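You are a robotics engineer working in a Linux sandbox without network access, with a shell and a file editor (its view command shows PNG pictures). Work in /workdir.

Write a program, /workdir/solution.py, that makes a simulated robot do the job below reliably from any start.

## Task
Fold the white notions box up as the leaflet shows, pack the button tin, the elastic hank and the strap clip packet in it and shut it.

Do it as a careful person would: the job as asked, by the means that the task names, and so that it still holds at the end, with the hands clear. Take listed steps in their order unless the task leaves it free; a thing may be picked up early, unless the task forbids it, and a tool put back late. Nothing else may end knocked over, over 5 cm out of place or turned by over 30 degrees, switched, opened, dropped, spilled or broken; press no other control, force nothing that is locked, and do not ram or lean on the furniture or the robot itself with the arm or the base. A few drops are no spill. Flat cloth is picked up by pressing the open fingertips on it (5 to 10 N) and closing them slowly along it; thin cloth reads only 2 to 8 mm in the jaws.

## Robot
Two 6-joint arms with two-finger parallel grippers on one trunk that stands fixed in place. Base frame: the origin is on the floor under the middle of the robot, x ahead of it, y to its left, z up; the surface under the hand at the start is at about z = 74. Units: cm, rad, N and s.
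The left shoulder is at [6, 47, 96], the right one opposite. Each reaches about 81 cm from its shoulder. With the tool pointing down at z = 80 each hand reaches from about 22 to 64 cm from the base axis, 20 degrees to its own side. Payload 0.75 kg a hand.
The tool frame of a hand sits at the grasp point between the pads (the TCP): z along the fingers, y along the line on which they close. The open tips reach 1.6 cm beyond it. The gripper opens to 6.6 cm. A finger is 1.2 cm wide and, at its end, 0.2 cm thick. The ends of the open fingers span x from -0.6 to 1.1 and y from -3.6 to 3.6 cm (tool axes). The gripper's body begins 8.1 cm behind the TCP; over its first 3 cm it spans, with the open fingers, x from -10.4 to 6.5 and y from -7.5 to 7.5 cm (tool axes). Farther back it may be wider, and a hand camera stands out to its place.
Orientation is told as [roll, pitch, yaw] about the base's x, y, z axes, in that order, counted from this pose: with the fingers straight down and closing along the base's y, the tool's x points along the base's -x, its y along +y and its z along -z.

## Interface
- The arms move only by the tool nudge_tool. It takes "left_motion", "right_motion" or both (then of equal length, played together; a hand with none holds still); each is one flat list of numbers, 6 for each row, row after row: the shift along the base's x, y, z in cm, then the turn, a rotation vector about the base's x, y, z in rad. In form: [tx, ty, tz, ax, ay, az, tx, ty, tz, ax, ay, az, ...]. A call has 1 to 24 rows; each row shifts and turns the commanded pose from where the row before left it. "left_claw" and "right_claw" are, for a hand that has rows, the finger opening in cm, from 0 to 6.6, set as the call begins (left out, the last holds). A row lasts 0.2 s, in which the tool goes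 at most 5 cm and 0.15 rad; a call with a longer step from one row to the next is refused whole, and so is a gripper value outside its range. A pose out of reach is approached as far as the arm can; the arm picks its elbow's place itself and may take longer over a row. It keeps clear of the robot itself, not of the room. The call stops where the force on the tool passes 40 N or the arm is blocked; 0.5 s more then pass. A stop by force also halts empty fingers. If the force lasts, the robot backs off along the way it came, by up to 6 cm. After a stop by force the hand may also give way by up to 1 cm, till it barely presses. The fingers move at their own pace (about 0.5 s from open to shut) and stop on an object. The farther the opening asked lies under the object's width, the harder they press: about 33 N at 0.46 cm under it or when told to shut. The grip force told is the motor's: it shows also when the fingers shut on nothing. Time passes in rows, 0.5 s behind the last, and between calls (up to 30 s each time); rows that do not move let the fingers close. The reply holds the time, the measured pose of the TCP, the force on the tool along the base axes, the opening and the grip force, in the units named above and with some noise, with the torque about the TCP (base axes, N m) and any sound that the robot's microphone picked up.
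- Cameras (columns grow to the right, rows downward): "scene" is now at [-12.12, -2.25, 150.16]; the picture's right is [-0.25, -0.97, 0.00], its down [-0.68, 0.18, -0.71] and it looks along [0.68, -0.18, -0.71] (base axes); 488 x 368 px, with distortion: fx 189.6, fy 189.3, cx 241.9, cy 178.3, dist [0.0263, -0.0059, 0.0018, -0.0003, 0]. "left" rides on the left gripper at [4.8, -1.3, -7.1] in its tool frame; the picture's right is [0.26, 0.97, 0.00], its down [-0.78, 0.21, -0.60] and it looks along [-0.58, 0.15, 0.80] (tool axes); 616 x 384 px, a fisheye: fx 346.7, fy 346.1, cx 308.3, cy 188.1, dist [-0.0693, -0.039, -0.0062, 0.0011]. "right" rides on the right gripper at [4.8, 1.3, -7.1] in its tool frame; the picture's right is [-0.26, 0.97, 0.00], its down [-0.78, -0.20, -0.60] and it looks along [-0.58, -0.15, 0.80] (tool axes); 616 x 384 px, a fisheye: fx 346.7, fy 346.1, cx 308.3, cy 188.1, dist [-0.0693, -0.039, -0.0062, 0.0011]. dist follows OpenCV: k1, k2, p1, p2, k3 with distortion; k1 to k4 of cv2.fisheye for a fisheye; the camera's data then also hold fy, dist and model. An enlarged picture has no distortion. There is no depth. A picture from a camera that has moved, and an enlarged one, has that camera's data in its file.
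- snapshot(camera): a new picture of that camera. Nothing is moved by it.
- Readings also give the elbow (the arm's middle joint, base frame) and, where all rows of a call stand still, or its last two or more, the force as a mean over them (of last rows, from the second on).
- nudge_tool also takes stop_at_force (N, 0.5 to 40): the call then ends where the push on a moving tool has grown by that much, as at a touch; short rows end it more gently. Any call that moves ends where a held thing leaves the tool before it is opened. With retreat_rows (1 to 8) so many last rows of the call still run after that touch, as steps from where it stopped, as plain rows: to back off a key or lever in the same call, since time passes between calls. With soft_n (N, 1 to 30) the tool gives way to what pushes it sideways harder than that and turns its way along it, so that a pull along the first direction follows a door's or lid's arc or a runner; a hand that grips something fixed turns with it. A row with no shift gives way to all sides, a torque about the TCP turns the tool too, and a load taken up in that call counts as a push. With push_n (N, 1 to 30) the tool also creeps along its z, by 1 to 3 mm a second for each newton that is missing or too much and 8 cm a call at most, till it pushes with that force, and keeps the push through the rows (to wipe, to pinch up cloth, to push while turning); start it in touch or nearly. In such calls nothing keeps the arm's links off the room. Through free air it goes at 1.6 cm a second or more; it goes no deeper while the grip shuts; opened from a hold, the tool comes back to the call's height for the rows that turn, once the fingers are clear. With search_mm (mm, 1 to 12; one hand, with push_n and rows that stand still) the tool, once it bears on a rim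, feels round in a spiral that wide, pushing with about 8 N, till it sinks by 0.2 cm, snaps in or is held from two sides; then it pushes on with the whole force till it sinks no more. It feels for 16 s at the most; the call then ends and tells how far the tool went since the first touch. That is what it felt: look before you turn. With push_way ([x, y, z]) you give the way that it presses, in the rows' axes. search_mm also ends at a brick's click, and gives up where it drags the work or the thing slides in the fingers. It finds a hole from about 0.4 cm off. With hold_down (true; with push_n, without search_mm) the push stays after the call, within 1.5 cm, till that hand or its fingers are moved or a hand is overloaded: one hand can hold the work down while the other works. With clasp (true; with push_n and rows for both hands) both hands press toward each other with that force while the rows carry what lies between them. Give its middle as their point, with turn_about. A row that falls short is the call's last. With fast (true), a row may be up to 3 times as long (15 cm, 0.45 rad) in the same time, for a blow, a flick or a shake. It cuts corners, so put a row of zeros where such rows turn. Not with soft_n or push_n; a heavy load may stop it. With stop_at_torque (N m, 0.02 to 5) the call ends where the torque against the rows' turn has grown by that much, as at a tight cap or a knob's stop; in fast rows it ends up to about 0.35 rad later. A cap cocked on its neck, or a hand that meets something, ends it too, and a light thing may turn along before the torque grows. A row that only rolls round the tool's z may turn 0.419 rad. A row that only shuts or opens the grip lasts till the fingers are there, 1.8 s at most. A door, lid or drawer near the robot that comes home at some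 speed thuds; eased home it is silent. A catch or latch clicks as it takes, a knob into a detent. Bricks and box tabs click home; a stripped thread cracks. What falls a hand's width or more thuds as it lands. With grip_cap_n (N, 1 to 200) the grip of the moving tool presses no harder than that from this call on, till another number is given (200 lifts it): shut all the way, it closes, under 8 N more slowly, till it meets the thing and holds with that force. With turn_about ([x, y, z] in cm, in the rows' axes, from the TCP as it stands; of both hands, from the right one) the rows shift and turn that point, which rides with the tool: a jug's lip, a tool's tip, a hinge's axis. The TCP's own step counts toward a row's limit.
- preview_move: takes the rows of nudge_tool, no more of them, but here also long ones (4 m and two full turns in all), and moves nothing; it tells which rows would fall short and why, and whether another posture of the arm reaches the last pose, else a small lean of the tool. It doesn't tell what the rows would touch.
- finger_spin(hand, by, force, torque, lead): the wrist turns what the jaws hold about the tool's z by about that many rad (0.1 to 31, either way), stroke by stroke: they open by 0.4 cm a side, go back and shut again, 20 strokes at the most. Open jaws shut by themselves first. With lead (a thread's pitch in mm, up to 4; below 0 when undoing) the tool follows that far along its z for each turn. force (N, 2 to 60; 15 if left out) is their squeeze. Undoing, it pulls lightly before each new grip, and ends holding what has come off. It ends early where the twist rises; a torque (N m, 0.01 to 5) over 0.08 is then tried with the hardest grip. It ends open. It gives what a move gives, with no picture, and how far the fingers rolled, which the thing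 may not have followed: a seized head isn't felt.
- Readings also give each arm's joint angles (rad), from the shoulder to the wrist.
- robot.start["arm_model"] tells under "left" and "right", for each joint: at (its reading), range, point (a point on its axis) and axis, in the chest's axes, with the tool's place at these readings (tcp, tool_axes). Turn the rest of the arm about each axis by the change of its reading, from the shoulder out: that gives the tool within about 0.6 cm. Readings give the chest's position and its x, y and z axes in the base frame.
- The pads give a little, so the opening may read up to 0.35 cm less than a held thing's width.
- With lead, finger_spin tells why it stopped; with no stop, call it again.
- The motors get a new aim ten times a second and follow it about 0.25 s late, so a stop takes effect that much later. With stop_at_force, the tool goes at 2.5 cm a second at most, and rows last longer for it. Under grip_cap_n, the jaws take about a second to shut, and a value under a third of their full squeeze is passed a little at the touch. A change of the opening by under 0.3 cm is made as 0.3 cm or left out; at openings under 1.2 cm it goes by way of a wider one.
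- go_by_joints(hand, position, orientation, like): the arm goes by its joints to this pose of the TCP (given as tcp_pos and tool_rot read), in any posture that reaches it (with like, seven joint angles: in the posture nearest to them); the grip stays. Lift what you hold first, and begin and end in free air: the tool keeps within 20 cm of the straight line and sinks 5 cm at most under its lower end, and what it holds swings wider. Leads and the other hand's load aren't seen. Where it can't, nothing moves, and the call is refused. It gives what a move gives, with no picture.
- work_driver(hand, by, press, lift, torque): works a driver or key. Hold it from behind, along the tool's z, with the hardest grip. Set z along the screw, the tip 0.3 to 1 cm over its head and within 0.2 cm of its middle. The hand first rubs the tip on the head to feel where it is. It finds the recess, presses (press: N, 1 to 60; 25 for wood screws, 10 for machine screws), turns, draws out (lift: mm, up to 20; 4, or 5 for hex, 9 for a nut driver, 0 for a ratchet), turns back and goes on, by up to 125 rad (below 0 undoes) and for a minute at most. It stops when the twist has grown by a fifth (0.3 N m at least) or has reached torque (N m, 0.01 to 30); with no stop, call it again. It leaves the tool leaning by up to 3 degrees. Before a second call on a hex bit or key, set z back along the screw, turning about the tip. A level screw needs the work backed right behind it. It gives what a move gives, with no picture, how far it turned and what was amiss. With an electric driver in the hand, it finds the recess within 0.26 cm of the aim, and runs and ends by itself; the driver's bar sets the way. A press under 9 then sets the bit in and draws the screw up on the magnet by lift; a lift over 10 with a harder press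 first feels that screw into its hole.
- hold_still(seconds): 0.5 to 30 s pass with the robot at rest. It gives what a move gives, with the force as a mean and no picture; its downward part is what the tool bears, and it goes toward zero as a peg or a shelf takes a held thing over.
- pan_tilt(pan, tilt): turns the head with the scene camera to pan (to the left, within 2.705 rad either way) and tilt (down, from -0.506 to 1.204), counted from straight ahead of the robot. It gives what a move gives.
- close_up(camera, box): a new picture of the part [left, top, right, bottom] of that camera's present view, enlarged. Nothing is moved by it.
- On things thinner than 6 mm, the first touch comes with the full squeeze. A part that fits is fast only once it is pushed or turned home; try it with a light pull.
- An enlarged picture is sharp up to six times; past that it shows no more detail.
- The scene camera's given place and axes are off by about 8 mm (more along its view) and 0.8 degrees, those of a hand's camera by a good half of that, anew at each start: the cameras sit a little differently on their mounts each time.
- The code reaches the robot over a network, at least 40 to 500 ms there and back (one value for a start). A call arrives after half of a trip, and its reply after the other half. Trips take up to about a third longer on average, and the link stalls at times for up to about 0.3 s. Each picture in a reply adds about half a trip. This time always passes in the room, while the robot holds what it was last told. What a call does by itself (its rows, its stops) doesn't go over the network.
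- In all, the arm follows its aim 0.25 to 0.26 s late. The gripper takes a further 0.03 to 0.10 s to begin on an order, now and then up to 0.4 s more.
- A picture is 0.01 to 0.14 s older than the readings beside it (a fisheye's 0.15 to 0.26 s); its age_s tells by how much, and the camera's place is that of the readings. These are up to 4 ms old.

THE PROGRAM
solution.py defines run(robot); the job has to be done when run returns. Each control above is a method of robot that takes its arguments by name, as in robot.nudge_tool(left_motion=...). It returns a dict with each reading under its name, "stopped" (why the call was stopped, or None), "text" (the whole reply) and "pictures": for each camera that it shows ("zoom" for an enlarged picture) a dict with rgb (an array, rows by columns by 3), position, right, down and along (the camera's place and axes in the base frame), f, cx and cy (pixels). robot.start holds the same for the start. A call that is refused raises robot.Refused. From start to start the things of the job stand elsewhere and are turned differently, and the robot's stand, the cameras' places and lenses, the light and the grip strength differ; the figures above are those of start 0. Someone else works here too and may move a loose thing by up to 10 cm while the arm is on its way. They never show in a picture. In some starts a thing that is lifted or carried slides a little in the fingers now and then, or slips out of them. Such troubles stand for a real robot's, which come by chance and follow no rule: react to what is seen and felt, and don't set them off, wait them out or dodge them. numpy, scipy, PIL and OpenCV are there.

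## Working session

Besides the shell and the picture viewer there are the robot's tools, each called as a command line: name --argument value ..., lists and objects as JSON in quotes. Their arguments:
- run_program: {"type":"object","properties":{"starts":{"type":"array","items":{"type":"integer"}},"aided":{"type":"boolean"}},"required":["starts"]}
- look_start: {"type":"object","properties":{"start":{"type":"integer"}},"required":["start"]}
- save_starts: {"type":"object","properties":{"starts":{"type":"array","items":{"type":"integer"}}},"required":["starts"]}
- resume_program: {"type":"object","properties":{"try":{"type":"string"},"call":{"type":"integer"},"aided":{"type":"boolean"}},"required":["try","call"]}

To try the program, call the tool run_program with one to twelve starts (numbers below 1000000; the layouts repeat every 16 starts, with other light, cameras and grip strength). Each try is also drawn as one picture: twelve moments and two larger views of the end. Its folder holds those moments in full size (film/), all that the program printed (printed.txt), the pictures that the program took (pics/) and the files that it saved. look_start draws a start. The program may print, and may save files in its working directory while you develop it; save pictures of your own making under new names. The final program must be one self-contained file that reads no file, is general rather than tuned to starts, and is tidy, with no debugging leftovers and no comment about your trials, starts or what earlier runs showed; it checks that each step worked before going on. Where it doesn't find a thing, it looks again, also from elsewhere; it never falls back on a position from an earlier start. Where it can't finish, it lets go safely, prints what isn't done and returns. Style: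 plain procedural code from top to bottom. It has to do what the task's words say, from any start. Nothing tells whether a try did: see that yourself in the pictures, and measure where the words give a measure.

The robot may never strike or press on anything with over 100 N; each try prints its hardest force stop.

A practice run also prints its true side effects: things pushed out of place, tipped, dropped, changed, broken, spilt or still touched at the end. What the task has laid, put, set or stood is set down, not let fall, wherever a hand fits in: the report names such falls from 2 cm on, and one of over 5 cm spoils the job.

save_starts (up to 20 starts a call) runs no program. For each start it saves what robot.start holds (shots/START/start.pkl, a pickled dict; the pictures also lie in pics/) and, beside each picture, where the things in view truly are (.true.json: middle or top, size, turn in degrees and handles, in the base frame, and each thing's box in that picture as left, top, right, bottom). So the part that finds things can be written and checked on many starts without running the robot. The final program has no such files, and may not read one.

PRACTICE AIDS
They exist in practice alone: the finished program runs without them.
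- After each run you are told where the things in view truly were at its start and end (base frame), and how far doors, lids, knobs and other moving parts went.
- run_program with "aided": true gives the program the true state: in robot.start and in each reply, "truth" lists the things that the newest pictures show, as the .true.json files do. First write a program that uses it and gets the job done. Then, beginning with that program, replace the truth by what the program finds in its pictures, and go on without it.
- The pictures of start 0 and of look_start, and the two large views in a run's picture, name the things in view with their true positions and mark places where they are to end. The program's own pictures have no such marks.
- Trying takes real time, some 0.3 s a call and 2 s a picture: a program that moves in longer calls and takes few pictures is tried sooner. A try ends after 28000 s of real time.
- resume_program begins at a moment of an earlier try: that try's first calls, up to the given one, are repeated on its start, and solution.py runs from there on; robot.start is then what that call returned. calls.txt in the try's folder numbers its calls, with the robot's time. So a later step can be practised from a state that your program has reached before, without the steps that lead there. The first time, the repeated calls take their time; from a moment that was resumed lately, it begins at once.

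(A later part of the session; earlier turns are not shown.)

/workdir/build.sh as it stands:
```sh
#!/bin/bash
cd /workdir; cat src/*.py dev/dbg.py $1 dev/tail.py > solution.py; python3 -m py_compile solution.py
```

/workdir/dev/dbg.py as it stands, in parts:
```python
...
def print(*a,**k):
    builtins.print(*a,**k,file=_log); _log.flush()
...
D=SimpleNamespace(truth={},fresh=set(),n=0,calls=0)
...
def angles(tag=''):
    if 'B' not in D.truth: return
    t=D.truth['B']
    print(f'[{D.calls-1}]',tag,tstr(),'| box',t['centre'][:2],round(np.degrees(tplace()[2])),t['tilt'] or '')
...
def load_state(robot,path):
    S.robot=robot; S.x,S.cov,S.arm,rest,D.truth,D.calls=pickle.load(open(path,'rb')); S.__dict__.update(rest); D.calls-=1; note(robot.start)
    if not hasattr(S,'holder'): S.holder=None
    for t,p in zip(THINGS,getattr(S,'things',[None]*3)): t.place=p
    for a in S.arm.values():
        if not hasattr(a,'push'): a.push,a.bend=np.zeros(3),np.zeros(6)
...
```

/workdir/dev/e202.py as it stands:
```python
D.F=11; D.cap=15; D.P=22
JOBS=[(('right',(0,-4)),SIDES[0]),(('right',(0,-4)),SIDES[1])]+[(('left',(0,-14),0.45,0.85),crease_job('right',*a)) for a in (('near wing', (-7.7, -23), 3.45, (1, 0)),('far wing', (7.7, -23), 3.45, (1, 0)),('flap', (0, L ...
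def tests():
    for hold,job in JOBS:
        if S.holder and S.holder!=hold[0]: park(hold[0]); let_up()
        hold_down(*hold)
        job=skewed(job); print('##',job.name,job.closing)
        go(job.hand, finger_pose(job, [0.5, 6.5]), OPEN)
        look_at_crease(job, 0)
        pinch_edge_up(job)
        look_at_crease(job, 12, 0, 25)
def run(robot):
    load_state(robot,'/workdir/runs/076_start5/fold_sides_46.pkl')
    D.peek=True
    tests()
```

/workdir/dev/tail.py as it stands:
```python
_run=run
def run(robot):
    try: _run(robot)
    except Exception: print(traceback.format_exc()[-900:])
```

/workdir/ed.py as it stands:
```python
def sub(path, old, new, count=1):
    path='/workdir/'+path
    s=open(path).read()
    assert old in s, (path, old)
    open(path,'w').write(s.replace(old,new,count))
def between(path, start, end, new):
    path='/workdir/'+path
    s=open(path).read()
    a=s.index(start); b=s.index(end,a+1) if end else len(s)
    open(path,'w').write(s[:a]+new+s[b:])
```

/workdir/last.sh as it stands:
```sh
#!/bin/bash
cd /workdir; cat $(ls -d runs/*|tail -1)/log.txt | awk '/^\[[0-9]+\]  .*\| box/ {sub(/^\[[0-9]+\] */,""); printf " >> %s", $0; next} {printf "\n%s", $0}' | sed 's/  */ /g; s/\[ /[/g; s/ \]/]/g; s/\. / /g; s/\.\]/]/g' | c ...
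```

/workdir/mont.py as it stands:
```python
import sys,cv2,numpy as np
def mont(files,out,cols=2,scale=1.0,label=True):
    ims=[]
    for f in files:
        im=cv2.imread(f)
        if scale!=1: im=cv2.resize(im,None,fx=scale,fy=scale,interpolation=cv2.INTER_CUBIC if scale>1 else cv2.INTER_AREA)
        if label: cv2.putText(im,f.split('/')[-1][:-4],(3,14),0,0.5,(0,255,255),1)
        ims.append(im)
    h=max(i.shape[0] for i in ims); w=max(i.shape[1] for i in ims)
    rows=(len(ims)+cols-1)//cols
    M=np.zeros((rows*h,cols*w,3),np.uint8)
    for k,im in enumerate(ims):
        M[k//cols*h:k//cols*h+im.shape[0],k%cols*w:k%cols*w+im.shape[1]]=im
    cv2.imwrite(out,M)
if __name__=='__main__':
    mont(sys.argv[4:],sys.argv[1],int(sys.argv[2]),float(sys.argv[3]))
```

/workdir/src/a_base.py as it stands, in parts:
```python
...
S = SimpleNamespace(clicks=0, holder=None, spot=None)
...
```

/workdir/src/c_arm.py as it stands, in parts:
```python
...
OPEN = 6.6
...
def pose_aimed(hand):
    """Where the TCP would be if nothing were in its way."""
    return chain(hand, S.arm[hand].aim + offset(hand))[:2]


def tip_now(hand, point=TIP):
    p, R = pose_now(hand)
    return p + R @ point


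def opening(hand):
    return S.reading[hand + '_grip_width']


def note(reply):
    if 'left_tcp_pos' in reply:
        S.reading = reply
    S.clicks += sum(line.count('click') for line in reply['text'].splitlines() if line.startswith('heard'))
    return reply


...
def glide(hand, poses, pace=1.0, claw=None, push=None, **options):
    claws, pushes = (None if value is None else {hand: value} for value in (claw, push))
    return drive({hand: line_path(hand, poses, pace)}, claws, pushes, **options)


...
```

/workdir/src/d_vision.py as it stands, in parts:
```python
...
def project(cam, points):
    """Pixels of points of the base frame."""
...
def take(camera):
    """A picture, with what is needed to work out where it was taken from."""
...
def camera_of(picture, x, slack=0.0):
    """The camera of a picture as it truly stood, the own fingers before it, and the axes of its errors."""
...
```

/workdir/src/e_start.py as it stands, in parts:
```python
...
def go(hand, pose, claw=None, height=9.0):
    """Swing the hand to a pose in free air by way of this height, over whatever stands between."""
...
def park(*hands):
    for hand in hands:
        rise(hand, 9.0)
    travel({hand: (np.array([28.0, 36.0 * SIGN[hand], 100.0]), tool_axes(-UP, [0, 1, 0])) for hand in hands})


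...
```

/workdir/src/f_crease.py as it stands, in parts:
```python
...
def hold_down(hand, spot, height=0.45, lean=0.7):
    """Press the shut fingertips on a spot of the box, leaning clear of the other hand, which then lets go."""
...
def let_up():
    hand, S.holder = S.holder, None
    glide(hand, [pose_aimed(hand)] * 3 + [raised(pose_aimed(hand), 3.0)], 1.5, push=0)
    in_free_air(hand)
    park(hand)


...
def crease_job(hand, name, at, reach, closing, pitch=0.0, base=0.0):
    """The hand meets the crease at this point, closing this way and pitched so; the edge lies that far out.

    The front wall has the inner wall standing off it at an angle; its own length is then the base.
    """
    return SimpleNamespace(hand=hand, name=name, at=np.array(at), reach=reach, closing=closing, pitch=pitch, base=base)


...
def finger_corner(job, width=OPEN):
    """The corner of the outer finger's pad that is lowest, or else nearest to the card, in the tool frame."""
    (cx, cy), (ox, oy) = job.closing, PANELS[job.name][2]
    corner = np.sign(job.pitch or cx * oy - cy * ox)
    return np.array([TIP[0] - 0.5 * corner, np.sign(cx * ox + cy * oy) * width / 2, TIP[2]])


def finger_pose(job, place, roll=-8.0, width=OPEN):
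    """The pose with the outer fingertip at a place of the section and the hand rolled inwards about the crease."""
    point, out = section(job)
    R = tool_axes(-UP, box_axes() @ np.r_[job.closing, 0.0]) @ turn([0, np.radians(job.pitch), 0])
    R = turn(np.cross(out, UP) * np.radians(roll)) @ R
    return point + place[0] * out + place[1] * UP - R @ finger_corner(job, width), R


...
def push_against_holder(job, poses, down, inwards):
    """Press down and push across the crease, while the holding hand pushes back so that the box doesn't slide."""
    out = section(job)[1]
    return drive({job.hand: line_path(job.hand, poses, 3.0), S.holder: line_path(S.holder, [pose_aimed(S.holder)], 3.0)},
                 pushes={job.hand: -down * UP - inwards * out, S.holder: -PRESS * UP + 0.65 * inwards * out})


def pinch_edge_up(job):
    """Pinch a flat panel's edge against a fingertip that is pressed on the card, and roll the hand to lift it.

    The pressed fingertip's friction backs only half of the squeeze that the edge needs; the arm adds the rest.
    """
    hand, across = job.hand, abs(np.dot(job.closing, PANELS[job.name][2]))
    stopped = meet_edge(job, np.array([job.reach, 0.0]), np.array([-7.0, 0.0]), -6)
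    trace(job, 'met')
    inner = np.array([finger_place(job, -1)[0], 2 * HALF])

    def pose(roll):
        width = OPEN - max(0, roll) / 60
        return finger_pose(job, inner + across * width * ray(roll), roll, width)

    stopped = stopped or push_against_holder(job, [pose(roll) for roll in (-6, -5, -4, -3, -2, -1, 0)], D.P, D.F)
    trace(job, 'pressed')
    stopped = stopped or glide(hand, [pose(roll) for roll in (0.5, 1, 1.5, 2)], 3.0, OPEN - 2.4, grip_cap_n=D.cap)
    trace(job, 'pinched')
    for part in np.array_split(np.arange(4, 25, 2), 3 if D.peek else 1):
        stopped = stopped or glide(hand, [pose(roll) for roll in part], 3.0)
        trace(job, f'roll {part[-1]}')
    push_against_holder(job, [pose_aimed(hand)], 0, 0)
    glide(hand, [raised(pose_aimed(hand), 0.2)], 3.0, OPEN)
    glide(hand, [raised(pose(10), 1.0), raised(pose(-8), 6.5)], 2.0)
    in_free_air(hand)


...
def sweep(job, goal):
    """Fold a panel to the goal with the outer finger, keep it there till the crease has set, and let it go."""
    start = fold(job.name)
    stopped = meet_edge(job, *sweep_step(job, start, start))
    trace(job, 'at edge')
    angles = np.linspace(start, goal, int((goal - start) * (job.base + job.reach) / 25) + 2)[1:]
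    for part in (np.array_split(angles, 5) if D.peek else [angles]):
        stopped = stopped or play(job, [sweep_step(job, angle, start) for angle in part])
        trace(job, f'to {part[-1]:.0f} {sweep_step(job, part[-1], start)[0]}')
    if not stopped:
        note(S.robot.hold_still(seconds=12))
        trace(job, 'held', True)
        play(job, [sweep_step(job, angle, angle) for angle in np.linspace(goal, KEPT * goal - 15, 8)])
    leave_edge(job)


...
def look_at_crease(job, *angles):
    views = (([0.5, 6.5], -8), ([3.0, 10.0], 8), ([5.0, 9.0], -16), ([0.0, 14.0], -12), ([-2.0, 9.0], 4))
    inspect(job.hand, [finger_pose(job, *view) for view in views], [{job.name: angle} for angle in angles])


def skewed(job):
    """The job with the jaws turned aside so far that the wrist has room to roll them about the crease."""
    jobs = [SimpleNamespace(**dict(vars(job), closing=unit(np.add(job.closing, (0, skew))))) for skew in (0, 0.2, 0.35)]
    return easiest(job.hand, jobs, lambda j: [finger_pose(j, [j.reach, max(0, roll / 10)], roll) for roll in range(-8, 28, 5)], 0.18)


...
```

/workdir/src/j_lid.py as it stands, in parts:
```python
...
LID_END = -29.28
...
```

resume_program --try "076_start5" --call 46 --aided true

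```text
start 5: the program ran to its end; ended at 253 s after 130 calls; force stops 0; side effects: notions box lid is still touched; picture: runs/083_start5/film.png
truly, at the start (base frame, cm): white notions box middle [43.3, -1.1, 74.1], turned 147.0 degrees; button tin middle [33.3, 27.3, 75.0], turned -81.0 degrees; white notions box inside top [43.2, -1.3, 74.3], turned 147.0 degrees; elastic hank middle [47.2, 28.3, 74.9], turned -91.0 degrees; strap clip packet middle [45.1, -40.9, 75.0], turned -66.0 degrees; white notions box lid middle [31.9, -18.9, 74.1], turned to 0.0 degrees (shut 90.0, open 0.0); white notions box back wall middle [37.5, -10.2, 74.1], turned to -0.0 degrees (shut 90.0, open 0.0); white notions box right front ear middle [40.6, 13.7, 74.1], turned to -0.0 degrees (shut 90.0, open 0.0); white notions box right side middle [34.6, 4.4, 74.1], turned to 0.0 degrees (shut 90.0, open 0.0); white notions box right lid wing middle [23.9, -14.1, 74.1], turned to 0.0 degrees (shut 90.0, open 0.0); white notions box right back ear middle [28.8, -4.6, 74.1], turned to 0.0 degrees (shut 90.0, open 0.0); white notions box left lid wing middle [39.6, -24.2, 74.1], turned to 0.0 degrees (shut 90.0, open 0.0); white notions box left back ear middle [46.2, -15.7, 74.1], turned to 0.0 degrees (shut 90.0, open 0.0); white notions box lid flap middle [26.6, -27.2, 74.1], turned to 0.0 degrees (shut 90.0, open 0.0); white notions box front wall middle [49.2, 8.0, 74.1], turned to -0.0 degrees (shut 90.0, open 0.0); white notions box wall top middle [50.5, 10.1, 74.1], turned to 0.0 degrees (shut 90.0, open 0.0)
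truly, at the end (base frame, cm): white notions box middle [38.2, 3.7, 74.2], turned 179.0 degrees; button tin middle [33.3, 27.3, 75.0], turned -81.0 degrees; white notions box inside top [38.2, 3.5, 74.3], turned 179.0 degrees; elastic hank middle [47.2, 28.3, 74.9], turned -91.0 degrees; strap clip packet middle [45.1, -40.9, 75.0], turned -66.0 degrees; white notions box back wall middle [38.0, -7.2, 74.1], turned to -0.1 degrees (shut 90.0, open 0.0); white notions box lid middle [37.9, -17.5, 74.1], turned to 0.1 degrees (shut 90.0, open 0.0); white notions box lid flap middle [37.8, -27.2, 74.8], turned to 21.3 degrees (shut 90.0, open 0.0); white notions box left back ear middle [48.3, -7.2, 74.2], turned to 0.1 degrees (shut 90.0, open 0.0); white notions box right back ear middle [27.8, -7.0, 74.2], turned to 0.1 degrees (shut 90.0, open 0.0); white notions box left lid wing middle [47.3, -17.8, 74.2], turned to 0.5 degrees (shut 90.0, open 0.0); white notions box right lid wing middle [28.6, -17.6, 74.2], turned to 0.4 degrees (shut 90.0, open 0.0); white notions box left side middle [48.5, 3.6, 74.2], turned to 2.0 degrees (shut 90.0, open 0.0); white notions box right side middle [27.9, 3.8, 74.2], turned to 0.2 degrees (shut 90.0, open 0.0); white notions box front wall middle [38.3, 14.5, 74.2], turned to 0.0 degrees (shut 90.0, open 0.0); white notions box left front ear middle [48.6, 14.6, 74.2], turned to 0.1 degrees (shut 90.0, open 0.0)
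truly, parts that move: white notions box lid turns from 90 (shut) to 0 (open) degrees: 0 at the start, -0.2 to 0.2 on the way, 0.1 at the end; white notions box back wall turns from 90 (shut) to 0 (open) degrees: -0 at the start, -0.2 to 0.2 on the way, -0.1 at the end; white notions box right front ear turns from 90 (shut) to 0 (open) degrees: -0 at the start, -0 to 0.1 on the way, 0.1 at the end; white notions box right side turns from 90 (shut) to 0 (open) degrees: 0 at the start, 0 to 4.9 on the way, 0.2 at the end; white notions box right lid wing turns from 90 (shut) to 0 (open) degrees: 0 at the start, 0 to 7 on the way, 0.4 at the end; white notions box right back ear turns from 90 (shut) to 0 (open) degrees: 0 at the start, 0 to 0.2 on the way, 0.1 at the end; white notions box left lid wing turns from 90 (shut) to 0 (open) degrees: 0 at the start, 0 to 7.2 on the way, 0.5 at the end; white notions box left back ear turns from 90 (shut) to 0 (open) degrees: 0 at the start, 0 to 0.1 on the way, 0.1 at the end
```

```bash
cd /workdir && ./last.sh | grep -v "^\[[0-9]*\] fit" 
```

```text
## near side [-1 0]
[57] met tip [4.2 -0.03] in (-2.35,0.73) w 6.59 g 0.2 F [-12 8 12] H [3 3 19] >> | box [38.5, 3.4] -1 
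[59] pressed tip [4.13 0.1] in (-2.46,0.16) w 6.59 g 0.1 F [-15 6 20] H [10 4 20] >> NS=2 | box [38.5, 3.4] -2 
[61] pinched tip [4.1 0.29] in (-2.45,0.16) w 6.55 g 13.4 F [-14 5 20] H [10 3 19] >> NS=5 | box [38.5, 3.4] -2 
[63] roll 10 tip [1.44 0.75] in (-2.62,0.18) w 4.1 g 0.1 F [-7 -2 11] H [8 1 22] >> | box [38.5, 3.4] -2 
[65] roll 18 tip [1.23 1.26] in (-2.68,0.18) w 4.05 g 0.0 F [-9 0 15] H [7 1 21] >> | box [38.5, 3.4] -2 
[67] roll 24 tip [1.05 1.67] in (-2.68,0.20) w 4.01 g 0.1 F [-8 0 16] H [9 0 22] >> | box [38.5, 3.4] -2 
## far side [-1 0]
[81] met tip [4.2 -0.03] in (-2.35,0.66) w 6.59 g 1.3 F [16 -6 -1] H [1 2 17] >> | box [38.5, 3.4] -2 
[83] pressed tip [4.17 0.04] in (-2.42,0.14) w 6.59 g 0.5 F [20 -9 16] H [-9 -3 18] >> | box [38.5, 3.3] -2 
[85] pinched tip [4.11 0.26] in (-2.44,0.14) w 6.55 g 14.0 F [18 -6 18] H [-7 -2 17] >> FS=4 | box [38.4, 3.3] -1 
[87] roll 10 tip [3.93 1.17] in (-2.46,0.17) w 6.46 g 13.1 F [18 -7 17] H [-8 -1 17] >> FS=16 | box [38.4, 3.3] -1 
[89] roll 18 tip [1.38 1.33] in (-2.47,0.22) w 4.01 g 0.1 F [7 0 23] H [-7 -2 17] >> FS=2 | box [38.4, 3.3] -1 
[91] roll 24 tip [1.2 1.75] in (-2.51,0.23) w 4.01 g 0.1 F [6 0 24] H [-8 -1 17] >> FS=2 | box [38.4, 3.3] -1 
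## near wing [1 0]
[112] met tip [3.47 -0.01] in (-3.08,0.71) w 6.59 g 0.7 F [-11 -6 11] H [7 -10 20] >> FS=2 | box [38.4, 3.4] -1 
[114] pressed tip [3.37 0.13] in (-3.22,0.20) w 6.59 g 0.5 F [-12 -2 16] H [4 0 22] >> FS=2 nwing=3 | box [38.2, 3.6] -1 
[116] pinched tip [3.29 0.36] in (-3.25,0.20) w 6.54 g 13.6 F [-14 -3 20] H [5 -1 21] >> FS=2 nwing=7 | box [38.2, 3.6] -1 
[118] roll 10 tip [1.46 0.94] in (-3.24,0.25) w 4.75 g 0.0 F [-7 0 9] H [5 -0 24] >> FS=2 | box [38.2, 3.6] -1 
[120] roll 18 tip [0.82 1.4] in (-3.23,0.26) w 4.2 g 0.0 F [-7 -1 9] H [7 -1 22] >> FS=2 | box [38.2, 3.6] -1 
[122] roll 24 tip [0.56 1.82] in (-3.28,0.29) w 4.14 g 0.0 F [-9 -2 11] H [6 -1 22] >> FS=2 | box [38.2, 3.6] -1 
## far wing [0.98 0.2]
[136] met tip [3.43 -0.04] in (-3.01,0.64) w 6.59 g 0.3 F [17 6 0] H [-2 4 20] >> FS=2 | box [38.2, 3.5] -1 
[138] pressed tip [3.37 0.05] in (-3.12,0.16) w 6.59 g 0.0 F [21 6 15] H [-3 -4 16] >> FS=2 fwing=3 | box [38.2, 3.5] -1 
[140] pinched tip [3.31 0.33] in (-3.13,0.17) w 6.55 g 13.2 F [19 5 16] H [-3 -4 18] >> FS=2 fwing=7 | box [38.3, 3.5] -1 
[142] roll 10 tip [0.92 0.66] in (-3.10,0.13) w 4.14 g 0.0 F [5 -1 28] H [-6 -1 17] >> FS=2 | box [38.3, 3.5] -1 
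[144] roll 18 tip [0.72 1.26] in (-3.14,0.16) w 4.1 g 0.0 F [3 -3 27] H [-6 -0 18] >> FS=2 | box [38.3, 3.5] -1 
[146] roll 24 tip [0.56 1.66] in (-3.14,0.17) w 4.07 g 0.0 F [2 -3 27] H [-6 -1 18] >> FS=2 | box [38.3, 3.5] -1 
## flap [0 1]
[160] met tip [3.26 -0.05] in (-3.29,0.67) w 6.59 g 1.1 F [-10 -11 7] H [2 -4 22] >> FS=2 | box [38.3, 3.6] -1 
[162] pressed tip [3.23 0.1] in (-3.36,0.18) w 6.59 g 0.9 F [-9 -16 22] H [3 3 15] >> FS=2 flap=4 | box [38.3, 3.6] -1 
[164] pinched tip [3.19 0.3] in (-3.36,0.15) w 6.55 g 13.4 F [-6 -15 22] H [3 3 16] >> FS=2 flap=7 | box [38.3, 3.6] -1 
[166] roll 10 tip [2.95 1.24] in (-3.38,0.20) w 6.42 g 13.2 F [-7 -16 21] H [2 2 15] >> FS=2 flap=23 | box [38.3, 3.6] -1 
[168] roll 18 tip [2.54 1.99] in (-3.39,0.20) w 6.19 g 13.1 F [-9 -17 24] H [2 3 15] >> FS=2 flap=38 | box [38.3, 3.6] -1 
[170] roll 24 tip [2.14 2.42] in (-2.86,0.23) w 5.45 g 11.6 F [-8 -20 23] H [1 4 15] >> FS=2 flap=47 | box [38.3, 3.6] -1 
```

```bash
cd /workdir && cat > dev/e204.py <<'EOF'
D.F=11; D.cap=15; D.P=22
_trace=trace
def trace(job,tag,pk=False):
    h=job.hand
    pic=take(h); cam=camera_of(pic,S.x,S.arm[h].slack)[0]
    u,v=project(cam,tip_now(h,finger_corner(job,opening(h))*[0,1,1]+[0.6,0,0]))[0]
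    r=note(S.robot.close_up(camera=h,box=[int(u-48),int(v-36),int(u+48),int(v+36)]))
    cv2.imwrite(f'z_{job.name[:5].strip().replace(" ","")}_{D.calls:03d}_{tag.replace(" ","")}.png',r['pictures']['zoom']['rgb'][:,:,::-1])
    D.peek=False; _trace(job,tag); D.peek=True; angles()
JOBS=[(('left',(0,-14),0.45,0.85),crease_job('right',*a)) for a in (('far wing', (7.7, -23), 3.45, (1, 0)),('flap', (0, LID_END), 3.32, (0, 1)))]
def tests():
    for hold,job in JOBS:
        if S.holder and S.holder!=hold[0]: park(hold[0]); let_up()
        hold_down(*hold)
        job=skewed(job); print('##',job.name,job.closing)
        go(job.hand, finger_pose(job, [0.5, 6.5]), OPEN)
        look_at_crease(job, 0)
        pinch_edge_up(job)
def run(robot):
    load_state(robot,'/workdir/runs/076_start5/fold_sides_46.pkl')
    D.peek=True
    tests()
EOF
./build.sh dev/e204.py
```

```text
(no output)
```

resume_program --try "076_start5" --call 46 --aided true

```text
start 5: the program ran to its end; ended at 149 s after 60 calls; force stops 0; side effects: notions box lid is still touched; picture: runs/084_start5/film.png
truly, at the start (base frame, cm): white notions box middle [43.3, -1.1, 74.1], turned 147.0 degrees; button tin middle [33.3, 27.3, 75.0], turned -81.0 degrees; white notions box inside top [43.2, -1.3, 74.3], turned 147.0 degrees; elastic hank middle [47.2, 28.3, 74.9], turned -91.0 degrees; strap clip packet middle [45.1, -40.9, 75.0], turned -66.0 degrees; white notions box lid middle [31.9, -18.9, 74.1], turned to 0.0 degrees (shut 90.0, open 0.0); white notions box back wall middle [37.5, -10.2, 74.1], turned to -0.0 degrees (shut 90.0, open 0.0); white notions box right front ear middle [40.6, 13.7, 74.1], turned to -0.0 degrees (shut 90.0, open 0.0);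 white notions box right side middle [34.6, 4.4, 74.1], turned to 0.0 degrees (shut 90.0, open 0.0); white notions box right lid wing middle [23.9, -14.1, 74.1], turned to 0.0 degrees (shut 90.0, open 0.0); white notions box right back ear middle [28.8, -4.6, 74.1], turned to 0.0 degrees (shut 90.0, open 0.0); white notions box left lid wing middle [39.6, -24.2, 74.1], turned to 0.0 degrees (shut 90.0, open 0.0); white notions box left back ear middle [46.2, -15.7, 74.1], turned to 0.0 degrees (shut 90.0, open 0.0); white notions box lid flap middle [26.6, -27.2, 74.1], turned to 0.0 degrees (shut 90.0, open 0.0); white notions box front wall middle [49.2, 8.0, 74.1], turned to -0.0 degrees (shut 90.0, open 0.0); white notions box wall top middle [50.5, 10.1, 74.1], turned to 0.0 degrees (shut 90.0, open 0.0)
truly, at the end (base frame, cm): white notions box middle [38.7, 3.6, 74.2], turned 178.0 degrees; button tin middle [33.3, 27.3, 75.0], turned -81.0 degrees; white notions box inside top [38.7, 3.4, 74.3], turned 178.0 degrees; elastic hank middle [47.2, 28.3, 74.9], turned -91.0 degrees; strap clip packet middle [45.1, -40.9, 75.0], turned -66.0 degrees; white notions box back wall middle [38.2, -7.3, 74.1], turned to -0.1 degrees (shut 90.0, open 0.0); white notions box lid flap middle [37.4, -27.3, 74.8], turned to 20.8 degrees (shut 90.0, open 0.0); white notions box lid middle [37.8, -17.6, 74.1], turned to 0.2 degrees (shut 90.0, open 0.0); white notions box right back ear middle [28.0, -6.8, 74.2], turned to 0.0 degrees (shut 90.0, open 0.0); white notions box left lid wing middle [47.1, -18.2, 74.2], turned to 0.5 degrees (shut 90.0, open 0.0); white notions box right lid wing middle [28.4, -17.5, 74.2], turned to 0.3 degrees (shut 90.0, open 0.0); white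 notions box left side middle [49.0, 3.1, 74.2], turned to 0.2 degrees (shut 90.0, open 0.0); white notions box right side middle [28.4, 4.0, 74.2], turned to 0.1 degrees (shut 90.0, open 0.0); white notions box front wall middle [39.1, 14.4, 74.1], turned to -0.0 degrees (shut 90.0, open 0.0); white notions box left front ear middle [49.4, 14.2, 74.2], turned to 0.1 degrees (shut 90.0, open 0.0); white notions box right front ear middle [28.8, 15.0, 74.2], turned to 0.1 degrees (shut 90.0, open 0.0)
truly, parts that move: white notions box lid turns from 90 (shut) to 0 (open) degrees: 0 at the start, 0 to 0.2 on the way, 0.2 at the end; white notions box back wall turns from 90 (shut) to 0 (open) degrees: -0 at the start, -0.2 to -0 on the way, -0.1 at the end; white notions box right front ear turns from 90 (shut) to 0 (open) degrees: -0 at the start, -0 to 0.1 on the way, 0.1 at the end; white notions box right side turns from 90 (shut) to 0 (open) degrees: 0 at the start, 0 to 0.1 on the way, 0.1 at the end; white notions box right lid wing turns from 90 (shut) to 0 (open) degrees: 0 at the start, 0 to 0.3 on the way, 0.3 at the end; white notions box right back ear turns from 90 (shut) to 0 (open) degrees: 0 at the start, 0 to 0 on the way, 0 at the end; white notions box left lid wing turns from 90 (shut) to 0 (open) degrees: 0 at the start, 0 to 6.4 on the way, 0.5 at the end; white notions box left back ear turns from 90 (shut) to 0 (open) degrees: 0 at the start, 0 to 0 on the way, 0 at the end
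```

```bash
cd /workdir && ./last.sh | grep -v "^\[[0-9]*\] fit"; d=$(ls -d runs/*|tail -1); ls $d/z_*; python3 mont.py tmp/m.png 4 0.6 $(ls $d/z_far*|head -4) $(ls $d/z_flap*|head -4)
```

```text
## far wing [0.98 0.2]
[60] met tip [3.44 -0.02] in (-3.01,0.67) w 6.59 g 0.0 F [11 3 -2] H [5 -7 21] >> | box [38.5, 3.5] -2 
[63] pressed tip [3.22 0.04] in (-3.27,0.16) w 6.59 g 0.0 F [20 7 13] H [-5 -2 17] >> fwing=2 | box [38.7, 3.5] -2 
[66] pinched tip [3.2 0.28] in (-3.25,0.17) w 6.55 g 13.8 F [19 6 14] H [-5 -3 17] >> fwing=6 | box [38.7, 3.5] -2 
[69] roll 10 tip [0.8 0.69] in (-3.24,0.15) w 4.16 g 0.1 F [4 -3 24] H [-7 -2 16] >> | box [38.7, 3.5] -2 
[72] roll 18 tip [0.6 1.26] in (-3.24,0.17) w 4.08 g 0.1 F [4 -0 23] H [-5 -1 15] >> | box [38.7, 3.5] -2 
[75] roll 24 tip [0.42 1.68] in (-3.27,0.19) w 4.07 g 0.0 F [2 -2 23] H [-6 -1 16] >> | box [38.7, 3.5] -2 
## flap [0 1]
[88] met tip [3.47 -0.06] in (-3.08,0.64) w 6.59 g 1.2 F [-11 -14 18] H [1 -2 24] >> | box [38.7, 3.5] -2 
[91] pressed tip [3.32 0.06] in (-3.27,0.16) w 6.59 g 0.8 F [-6 -14 22] H [3 3 16] >> flap=3 | box [38.7, 3.5] -2 
[94] pinched tip [3.25 0.28] in (-3.30,0.15) w 6.55 g 13.6 F [-5 -14 21] H [2 3 16] >> flap=7 | box [38.7, 3.5] -2 
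[97] roll 10 tip [3.04 1.17] in (-3.31,0.17) w 6.42 g 13.8 F [-8 -15 22] H [2 3 16] >> flap=22 | box [38.7, 3.5] -2 
[100] roll 18 tip [2.61 1.99] in (-3.32,0.20) w 6.19 g 13.6 F [-7 -17 23] H [3 2 17] >> flap=38 | box [38.7, 3.6] -2 
[103] roll 24 tip [2.2 2.47] in (-3.07,0.24) w 5.72 g 10.9 F [-5 -18 22] H [1 5 17] >> flap=46 | box [38.7, 3.6] -2 

runs/084_start5/z_farw_061_met.png
runs/084_start5/z_farw_064_pressed.png
runs/084_start5/z_farw_067_pinched.png
runs/084_start5/z_farw_070_roll10.png
runs/084_start5/z_farw_073_roll18.png
runs/084_start5/z_farw_076_roll24.png
runs/084_start5/z_flap_089_met.png
runs/084_start5/z_flap_092_pressed.png
runs/084_start5/z_flap_095_pinched.png
runs/084_start5/z_flap_098_roll10.png
runs/084_start5/z_flap_101_roll18.png
runs/084_start5/z_flap_104_roll24.png
```

View /workdir/tmp/m.png

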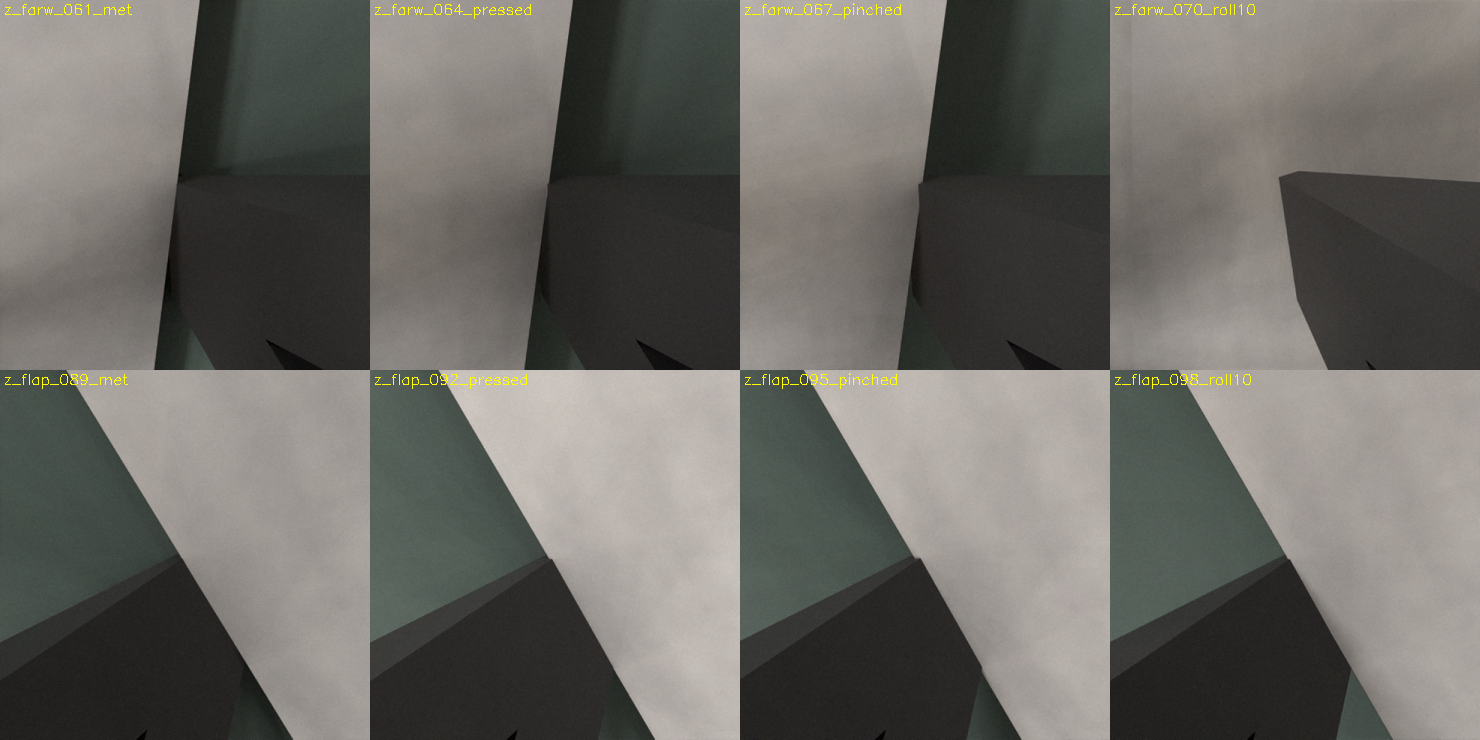

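```bash
cd /workdir && python3 - <<'EOF'
from ed import *
between('src/f_crease.py',"    stopped = stopped or glide(hand, [pose(roll) for roll in (0.5, 1, 1.5, 2)]","    push_against_holder(job, [pose_aimed(hand)], 0, 0)",'''    if not stopped:
        glide(hand, [pose(roll) for roll in (0.5, 1, 2, *range(4, 25, 2))], 3.0, OPEN - 2.4, grip_cap_n=D.cap)
    trace(job, 'rolled', True)
''')
sub('dev/e202.py','D.peek=True','D.peek=False')
EOF
./build.sh dev/e202.py
```

```text
(no output)
```

resume_program --try "076_start5" --call 46 --aided true

```text
start 5: the program ran to its end; ended at 224 s after 89 calls; force stops 0; side effects: notions box lid is still touched; picture: runs/085_start5/film.png
truly, at the start (base frame, cm): white notions box middle [43.3, -1.1, 74.1], turned 147.0 degrees; button tin middle [33.3, 27.3, 75.0], turned -81.0 degrees; white notions box inside top [43.2, -1.3, 74.3], turned 147.0 degrees; elastic hank middle [47.2, 28.3, 74.9], turned -91.0 degrees; strap clip packet middle [45.1, -40.9, 75.0], turned -66.0 degrees; white notions box lid middle [31.9, -18.9, 74.1], turned to 0.0 degrees (shut 90.0, open 0.0); white notions box back wall middle [37.5, -10.2, 74.1], turned to -0.0 degrees (shut 90.0, open 0.0); white notions box right front ear middle [40.6, 13.7, 74.1], turned to -0.0 degrees (shut 90.0, open 0.0); white notions box right side middle [34.6, 4.4, 74.1], turned to 0.0 degrees (shut 90.0, open 0.0); white notions box right lid wing middle [23.9, -14.1, 74.1], turned to 0.0 degrees (shut 90.0, open 0.0); white notions box right back ear middle [28.8, -4.6, 74.1], turned to 0.0 degrees (shut 90.0, open 0.0); white notions box left lid wing middle [39.6, -24.2, 74.1], turned to 0.0 degrees (shut 90.0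, open 0.0); white notions box left back ear middle [46.2, -15.7, 74.1], turned to 0.0 degrees (shut 90.0, open 0.0); white notions box lid flap middle [26.6, -27.2, 74.1], turned to 0.0 degrees (shut 90.0, open 0.0); white notions box front wall middle [49.2, 8.0, 74.1], turned to -0.0 degrees (shut 90.0, open 0.0); white notions box wall top middle [50.5, 10.1, 74.1], turned to 0.0 degrees (shut 90.0, open 0.0)
truly, at the end (base frame, cm): white notions box middle [38.4, 3.5, 74.2], turned 178.0 degrees; button tin middle [33.3, 27.3, 75.0], turned -81.0 degrees; white notions box inside top [38.4, 3.3, 74.3], turned 178.0 degrees; elastic hank middle [47.2, 28.3, 74.9], turned -91.0 degrees; strap clip packet middle [45.1, -40.9, 75.0], turned -66.0 degrees; white notions box back wall middle [38.0, -7.4, 74.1], turned to -0.1 degrees (shut 90.0, open 0.0); white notions box lid middle [37.7, -17.7, 74.1], turned to 0.2 degrees (shut 90.0, open 0.0); white notions box lid flap middle [37.4, -27.4, 74.7], turned to 20.1 degrees (shut 90.0, open 0.0); white notions box left back ear middle [48.3, -7.6, 74.2], turned to 0.1 degrees (shut 90.0, open 0.0); white notions box right back ear middle [27.8, -7.0, 74.6], turned to 0.1 degrees (shut 90.0, open 0.0); white notions box left lid wing middle [47.1, -18.2, 74.2], turned to 0.5 degrees (shut 90.0, open 0.0); white notions box right lid wing middle [28.4, -17.7, 74.2], turned to 0.5 degrees (shut 90.0, open 0.0); white notions box left side middle [48.7, 3.2, 74.2], turned to 0.1 degrees (shut 90.0, open 0.0); white notions box right side middle [28.1, 3.8, 74.6], turned to 13.3 degrees (shut 90.0, open 0.0); white notions box front wall middle [38.7, 14.3, 74.2], turned to 0.1 degrees (shut 90.0, open 0.0); white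 notions box left front ear middle [49.0, 14.2, 74.2], turned to 0.2 degrees (shut 90.0, open 0.0)
truly, parts that move: white notions box lid turns from 90 (shut) to 0 (open) degrees: 0 at the start, -0.3 to 0.2 on the way, 0.2 at the end; white notions box back wall turns from 90 (shut) to 0 (open) degrees: -0 at the start, -0.2 to 0.2 on the way, -0.1 at the end; white notions box right front ear turns from 90 (shut) to 0 (open) degrees: -0 at the start, -0 to 0.1 on the way, 0.1 at the end; white notions box right side turns from 90 (shut) to 0 (open) degrees: 0 at the start, 0 to 36.1 on the way, 13.3 at the end; white notions box right lid wing turns from 90 (shut) to 0 (open) degrees: 0 at the start, 0 to 3.9 on the way, 0.5 at the end; white notions box right back ear turns from 90 (shut) to 0 (open) degrees: 0 at the start, 0 to 0.1 on the way, 0.1 at the end; white notions box left lid wing turns from 90 (shut) to 0 (open) degrees: 0 at the start, 0 to 2.7 on the way, 0.5 at the end; white notions box left back ear turns from 90 (shut) to 0 (open) degrees: 0 at the start, 0 to 0.1 on the way, 0.1 at the end
```

```bash
cd /workdir && ./last.sh | grep -v "^\[[0-9]*\] fit" 
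```

```text
## near side [-1 0]
[57] met tip [4.51 -0.01] in (-2.04,0.70) w 6.59 g 0.1 F [-13 10 18] H [2 2 20]
[58] pressed tip [4.29 0.06] in (-2.21,0.18) w 6.5 g 0.1 F [-14 7 21] H [6 -0 21]
[59] rolled tip [3.42 2.44] in (-1.99,0.23) w 5.85 g 11.9 F [-18 8 25] H [6 -2 22] >> NS=36 | box [38.4, 3.3] -2 
## far side [-1 0]
[73] met tip [4.16 -0.07] in (-2.39,0.60) w 6.59 g 0.5 F [18 -9 -1] H [-2 -3 20]
[74] pressed tip [4.14 0.06] in (-2.45,0.13) w 6.59 g 0.1 F [19 -8 14] H [-3 2 18]
[75] rolled tip [1.28 1.75] in (-2.50,0.21) w 4.08 g 0.1 F [5 1 24] H [-4 -0 17] >> NS=13 | box [38.4, 3.3] -1 
## near wing [1 0]
[96] met tip [3.39 -0.01] in (-3.16,0.69) w 6.59 g 1.6 F [-11 -8 9] H [-1 1 23]
[97] pressed tip [3.35 0.18] in (-3.24,0.22) w 6.59 g 0.7 F [-12 -3 20] H [14 -13 19]
[98] rolled tip [0.52 1.83] in (-3.32,0.29) w 4.14 g 0.0 F [-9 -2 12] H [11 -8 22] >> NS=13 | box [38.3, 3.3] -1 
## far wing [0.98 0.2]
[112] met tip [3.41 -0.04] in (-3.03,0.64) w 6.59 g 0.4 F [17 6 0] H [1 -4 17]
[113] pressed tip [3.3 0.07] in (-3.19,0.17) w 6.59 g 0.1 F [20 6 16] H [-12 6 18]
[114] rolled tip [0.48 1.7] in (-3.25,0.20) w 4.1 g 0.0 F [3 -1 22] H [-10 3 18] >> NS=13 | box [38.4, 3.4] -2 
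## flap [0 1]
[127] met tip [3.31 -0.02] in (-3.24,0.70) w 6.59 g 0.1 F [-8 -11 9] H [4 -8 19]
[128] pressed tip [3.27 0.1] in (-3.32,0.15) w 6.59 g 0.0 F [-7 -15 22] H [-1 8 19]
[129] rolled tip [2.2 2.42] in (-3.07,0.19) w 5.72 g 11.0 F [-7 -16 23] H [-2 7 19] >> NS=13 flap=47 | box [38.4, 3.5] -2 
```

```bash
cd /workdir && python3 - <<'EOF'
from ed import *
sub('src/f_crease.py','0.65 * inwards','0.55 * inwards')
sub('dev/e202.py','D.F=11; D.cap=15','D.F=15; D.cap=20')
EOF
./build.sh dev/e202.py
```

```text
(no output)
```

resume_program --try "076_start5" --call 46 --aided true

```text
start 5: the program ran to its end; ended at 229 s after 92 calls; force stops 0; side effects: notions box lid is still touched; picture: runs/086_start5/film.png
truly, at the start (base frame, cm): white notions box middle [43.3, -1.1, 74.1], turned 147.0 degrees; button tin middle [33.3, 27.3, 75.0], turned -81.0 degrees; white notions box inside top [43.2, -1.3, 74.3], turned 147.0 degrees; elastic hank middle [47.2, 28.3, 74.9], turned -91.0 degrees; strap clip packet middle [45.1, -40.9, 75.0], turned -66.0 degrees; white notions box lid middle [31.9, -18.9, 74.1], turned to 0.0 degrees (shut 90.0, open 0.0); white notions box back wall middle [37.5, -10.2, 74.1], turned to -0.0 degrees (shut 90.0, open 0.0); white notions box right front ear middle [40.6, 13.7, 74.1], turned to -0.0 degrees (shut 90.0, open 0.0); white notions box right side middle [34.6, 4.4, 74.1], turned to 0.0 degrees (shut 90.0, open 0.0); white notions box right lid wing middle [23.9, -14.1, 74.1], turned to 0.0 degrees (shut 90.0, open 0.0); white notions box right back ear middle [28.8, -4.6, 74.1], turned to 0.0 degrees (shut 90.0, open 0.0); white notions box left lid wing middle [39.6, -24.2,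 74.1], turned to 0.0 degrees (shut 90.0, open 0.0); white notions box left back ear middle [46.2, -15.7, 74.1], turned to 0.0 degrees (shut 90.0, open 0.0); white notions box lid flap middle [26.6, -27.2, 74.1], turned to 0.0 degrees (shut 90.0, open 0.0); white notions box front wall middle [49.2, 8.0, 74.1], turned to -0.0 degrees (shut 90.0, open 0.0); white notions box wall top middle [50.5, 10.1, 74.1], turned to 0.0 degrees (shut 90.0, open 0.0)
truly, at the end (base frame, cm): white notions box middle [38.4, 3.5, 74.2], turned 179.0 degrees; button tin middle [33.3, 27.3, 75.0], turned -81.0 degrees; white notions box inside top [38.4, 3.4, 74.3], turned 179.0 degrees; elastic hank middle [47.2, 28.3, 74.9], turned -91.0 degrees; strap clip packet middle [45.1, -40.9, 75.0], turned -66.0 degrees; white notions box back wall middle [38.2, -7.3, 74.1], turned to -0.2 degrees (shut 90.0, open 0.0); white notions box lid middle [38.0, -17.6, 74.1], turned to 0.2 degrees (shut 90.0, open 0.0); white notions box lid flap middle [37.8, -27.3, 74.7], turned to 19.8 degrees (shut 90.0, open 0.0); white notions box left back ear middle [48.4, -7.4, 74.6], turned to 0.2 degrees (shut 90.0, open 0.0); white notions box right back ear middle [27.9, -7.0, 74.6], turned to 0.1 degrees (shut 90.0, open 0.0); white notions box left lid wing middle [47.3, -18.0, 74.3], turned to 6.3 degrees (shut 90.0, open 0.0); white notions box right lid wing middle [28.7, -17.7, 74.7], turned to 18.1 degrees (shut 90.0, open 0.0); white notions box left side middle [48.6, 3.3, 74.6], turned to 11.1 degrees (shut 90.0, open 0.0); white notions box right side middle [28.1, 3.7, 74.6], turned to 13.1 degrees (shut 90.0, open 0.0); white notions box front wall middle [38.6, 14.4, 74.2], turned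 to 0.7 degrees (shut 90.0, open 0.0); white notions box left front ear middle [48.8, 14.4, 74.6], turned to 0.3 degrees (shut 90.0, open 0.0)
truly, parts that move: white notions box lid turns from 90 (shut) to 0 (open) degrees: 0 at the start, -0.3 to 0.3 on the way, 0.2 at the end; white notions box back wall turns from 90 (shut) to 0 (open) degrees: -0 at the start, -0.3 to 0.3 on the way, -0.2 at the end; white notions box right front ear turns from 90 (shut) to 0 (open) degrees: -0 at the start, -0 to 0.1 on the way, 0.1 at the end; white notions box right side turns from 90 (shut) to 0 (open) degrees: 0 at the start, 0 to 34.9 on the way, 13.1 at the end; white notions box right lid wing turns from 90 (shut) to 0 (open) degrees: 0 at the start, 0 to 43.1 on the way, 18.1 at the end; white notions box right back ear turns from 90 (shut) to 0 (open) degrees: 0 at the start, 0 to 0.1 on the way, 0.1 at the end; white notions box left lid wing turns from 90 (shut) to 0 (open) degrees: 0 at the start, 0 to 6.3 on the way, 6.3 at the end; white notions box left back ear turns from 90 (shut) to 0 (open) degrees: 0 at the start, 0 to 0.2 on the way, 0.2 at the end
```

```bash
cd /workdir && ./last.sh | grep -v "^\[[0-9]*\] fit" 
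```

```text
## near side [-1 0]
[57] met tip [4.11 -0.01] in (-2.44,0.71) w 6.59 g 0.1 F [-10 6 11] H [2 2 20]
[58] pressed tip [4.11 0.08] in (-2.48,0.18) w 6.59 g 0.1 F [-18 5 19] H [7 0 21]
[59] rolled tip [3.31 2.34] in (-1.68,0.24) w 5.42 g 15.3 F [-17 3 24] H [7 1 21] >> NS=34 | box [38.5, 3.3] -2 
## far side [-1 0]
[73] met tip [4.16 -0.1] in (-2.39,0.59) w 6.59 g 0.1 F [17 -9 -1] H [0 -1 19]
[74] pressed tip [3.98 -0.05] in (-2.61,0.10) w 6.59 g 0.6 F [22 -7 16] H [-6 1 18]
[75] rolled tip [1.83 1.73] in (-1.80,0.21) w 3.93 g 0.1 F [14 -2 18] H [-8 -2 18] >> FS=11 NS=13 | box [38.2, 3.4] 0 
## near wing [1 0]
[96] met tip [3.63 -0.04] in (-2.92,0.65) w 6.59 g 0.5 F [-8 -4 5] H [2 -5 22]
[97] pressed tip [3.47 0.11] in (-3.07,0.19) w 6.54 g 0.1 F [-16 -4 18] H [14 -7 20]
[98] rolled tip [2.47 2.28] in (-2.17,0.28) w 5.05 g 11.9 F [-22 -6 22] H [12 -7 23] >> FS=11 NS=13 nwing=42 | box [38.0, 3.4] 1 
## far wing [0.98 0.2]
[114] met tip [3.3 -0.01] in (-3.14,0.70) w 6.59 g 0.2 F [18 6 -4] H [3 -2 17]
[115] pressed tip [2.96 -0.03] in (-3.55,0.19) w 6.59 g 0.2 F [22 5 11] H [-12 7 19]
[116] rolled tip [0.32 1.71] in (-3.39,0.22) w 4.08 g 0.1 F [7 -1 21] H [-10 5 19] >> FS=11 NS=13 fwing=6 nwing=18 | box [38.4, 3.5] -1 
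## flap [0 1]
[130] met tip [3.38 -0.07] in (-3.18,0.62) w 6.59 g 1.2 F [-11 -14 12] H [0 2 24]
[131] pressed tip [3.29 0.09] in (-3.30,0.15) w 6.59 g 1.2 F [-7 -18 20] H [6 2 16]
[132] rolled tip [2.29 2.35] in (-2.68,0.21) w 5.42 g 12.6 F [-7 -19 23] H [4 3 15] >> FS=11 NS=13 fwing=6 nwing=18 flap=46 | box [38.4, 3.5] -1 
```

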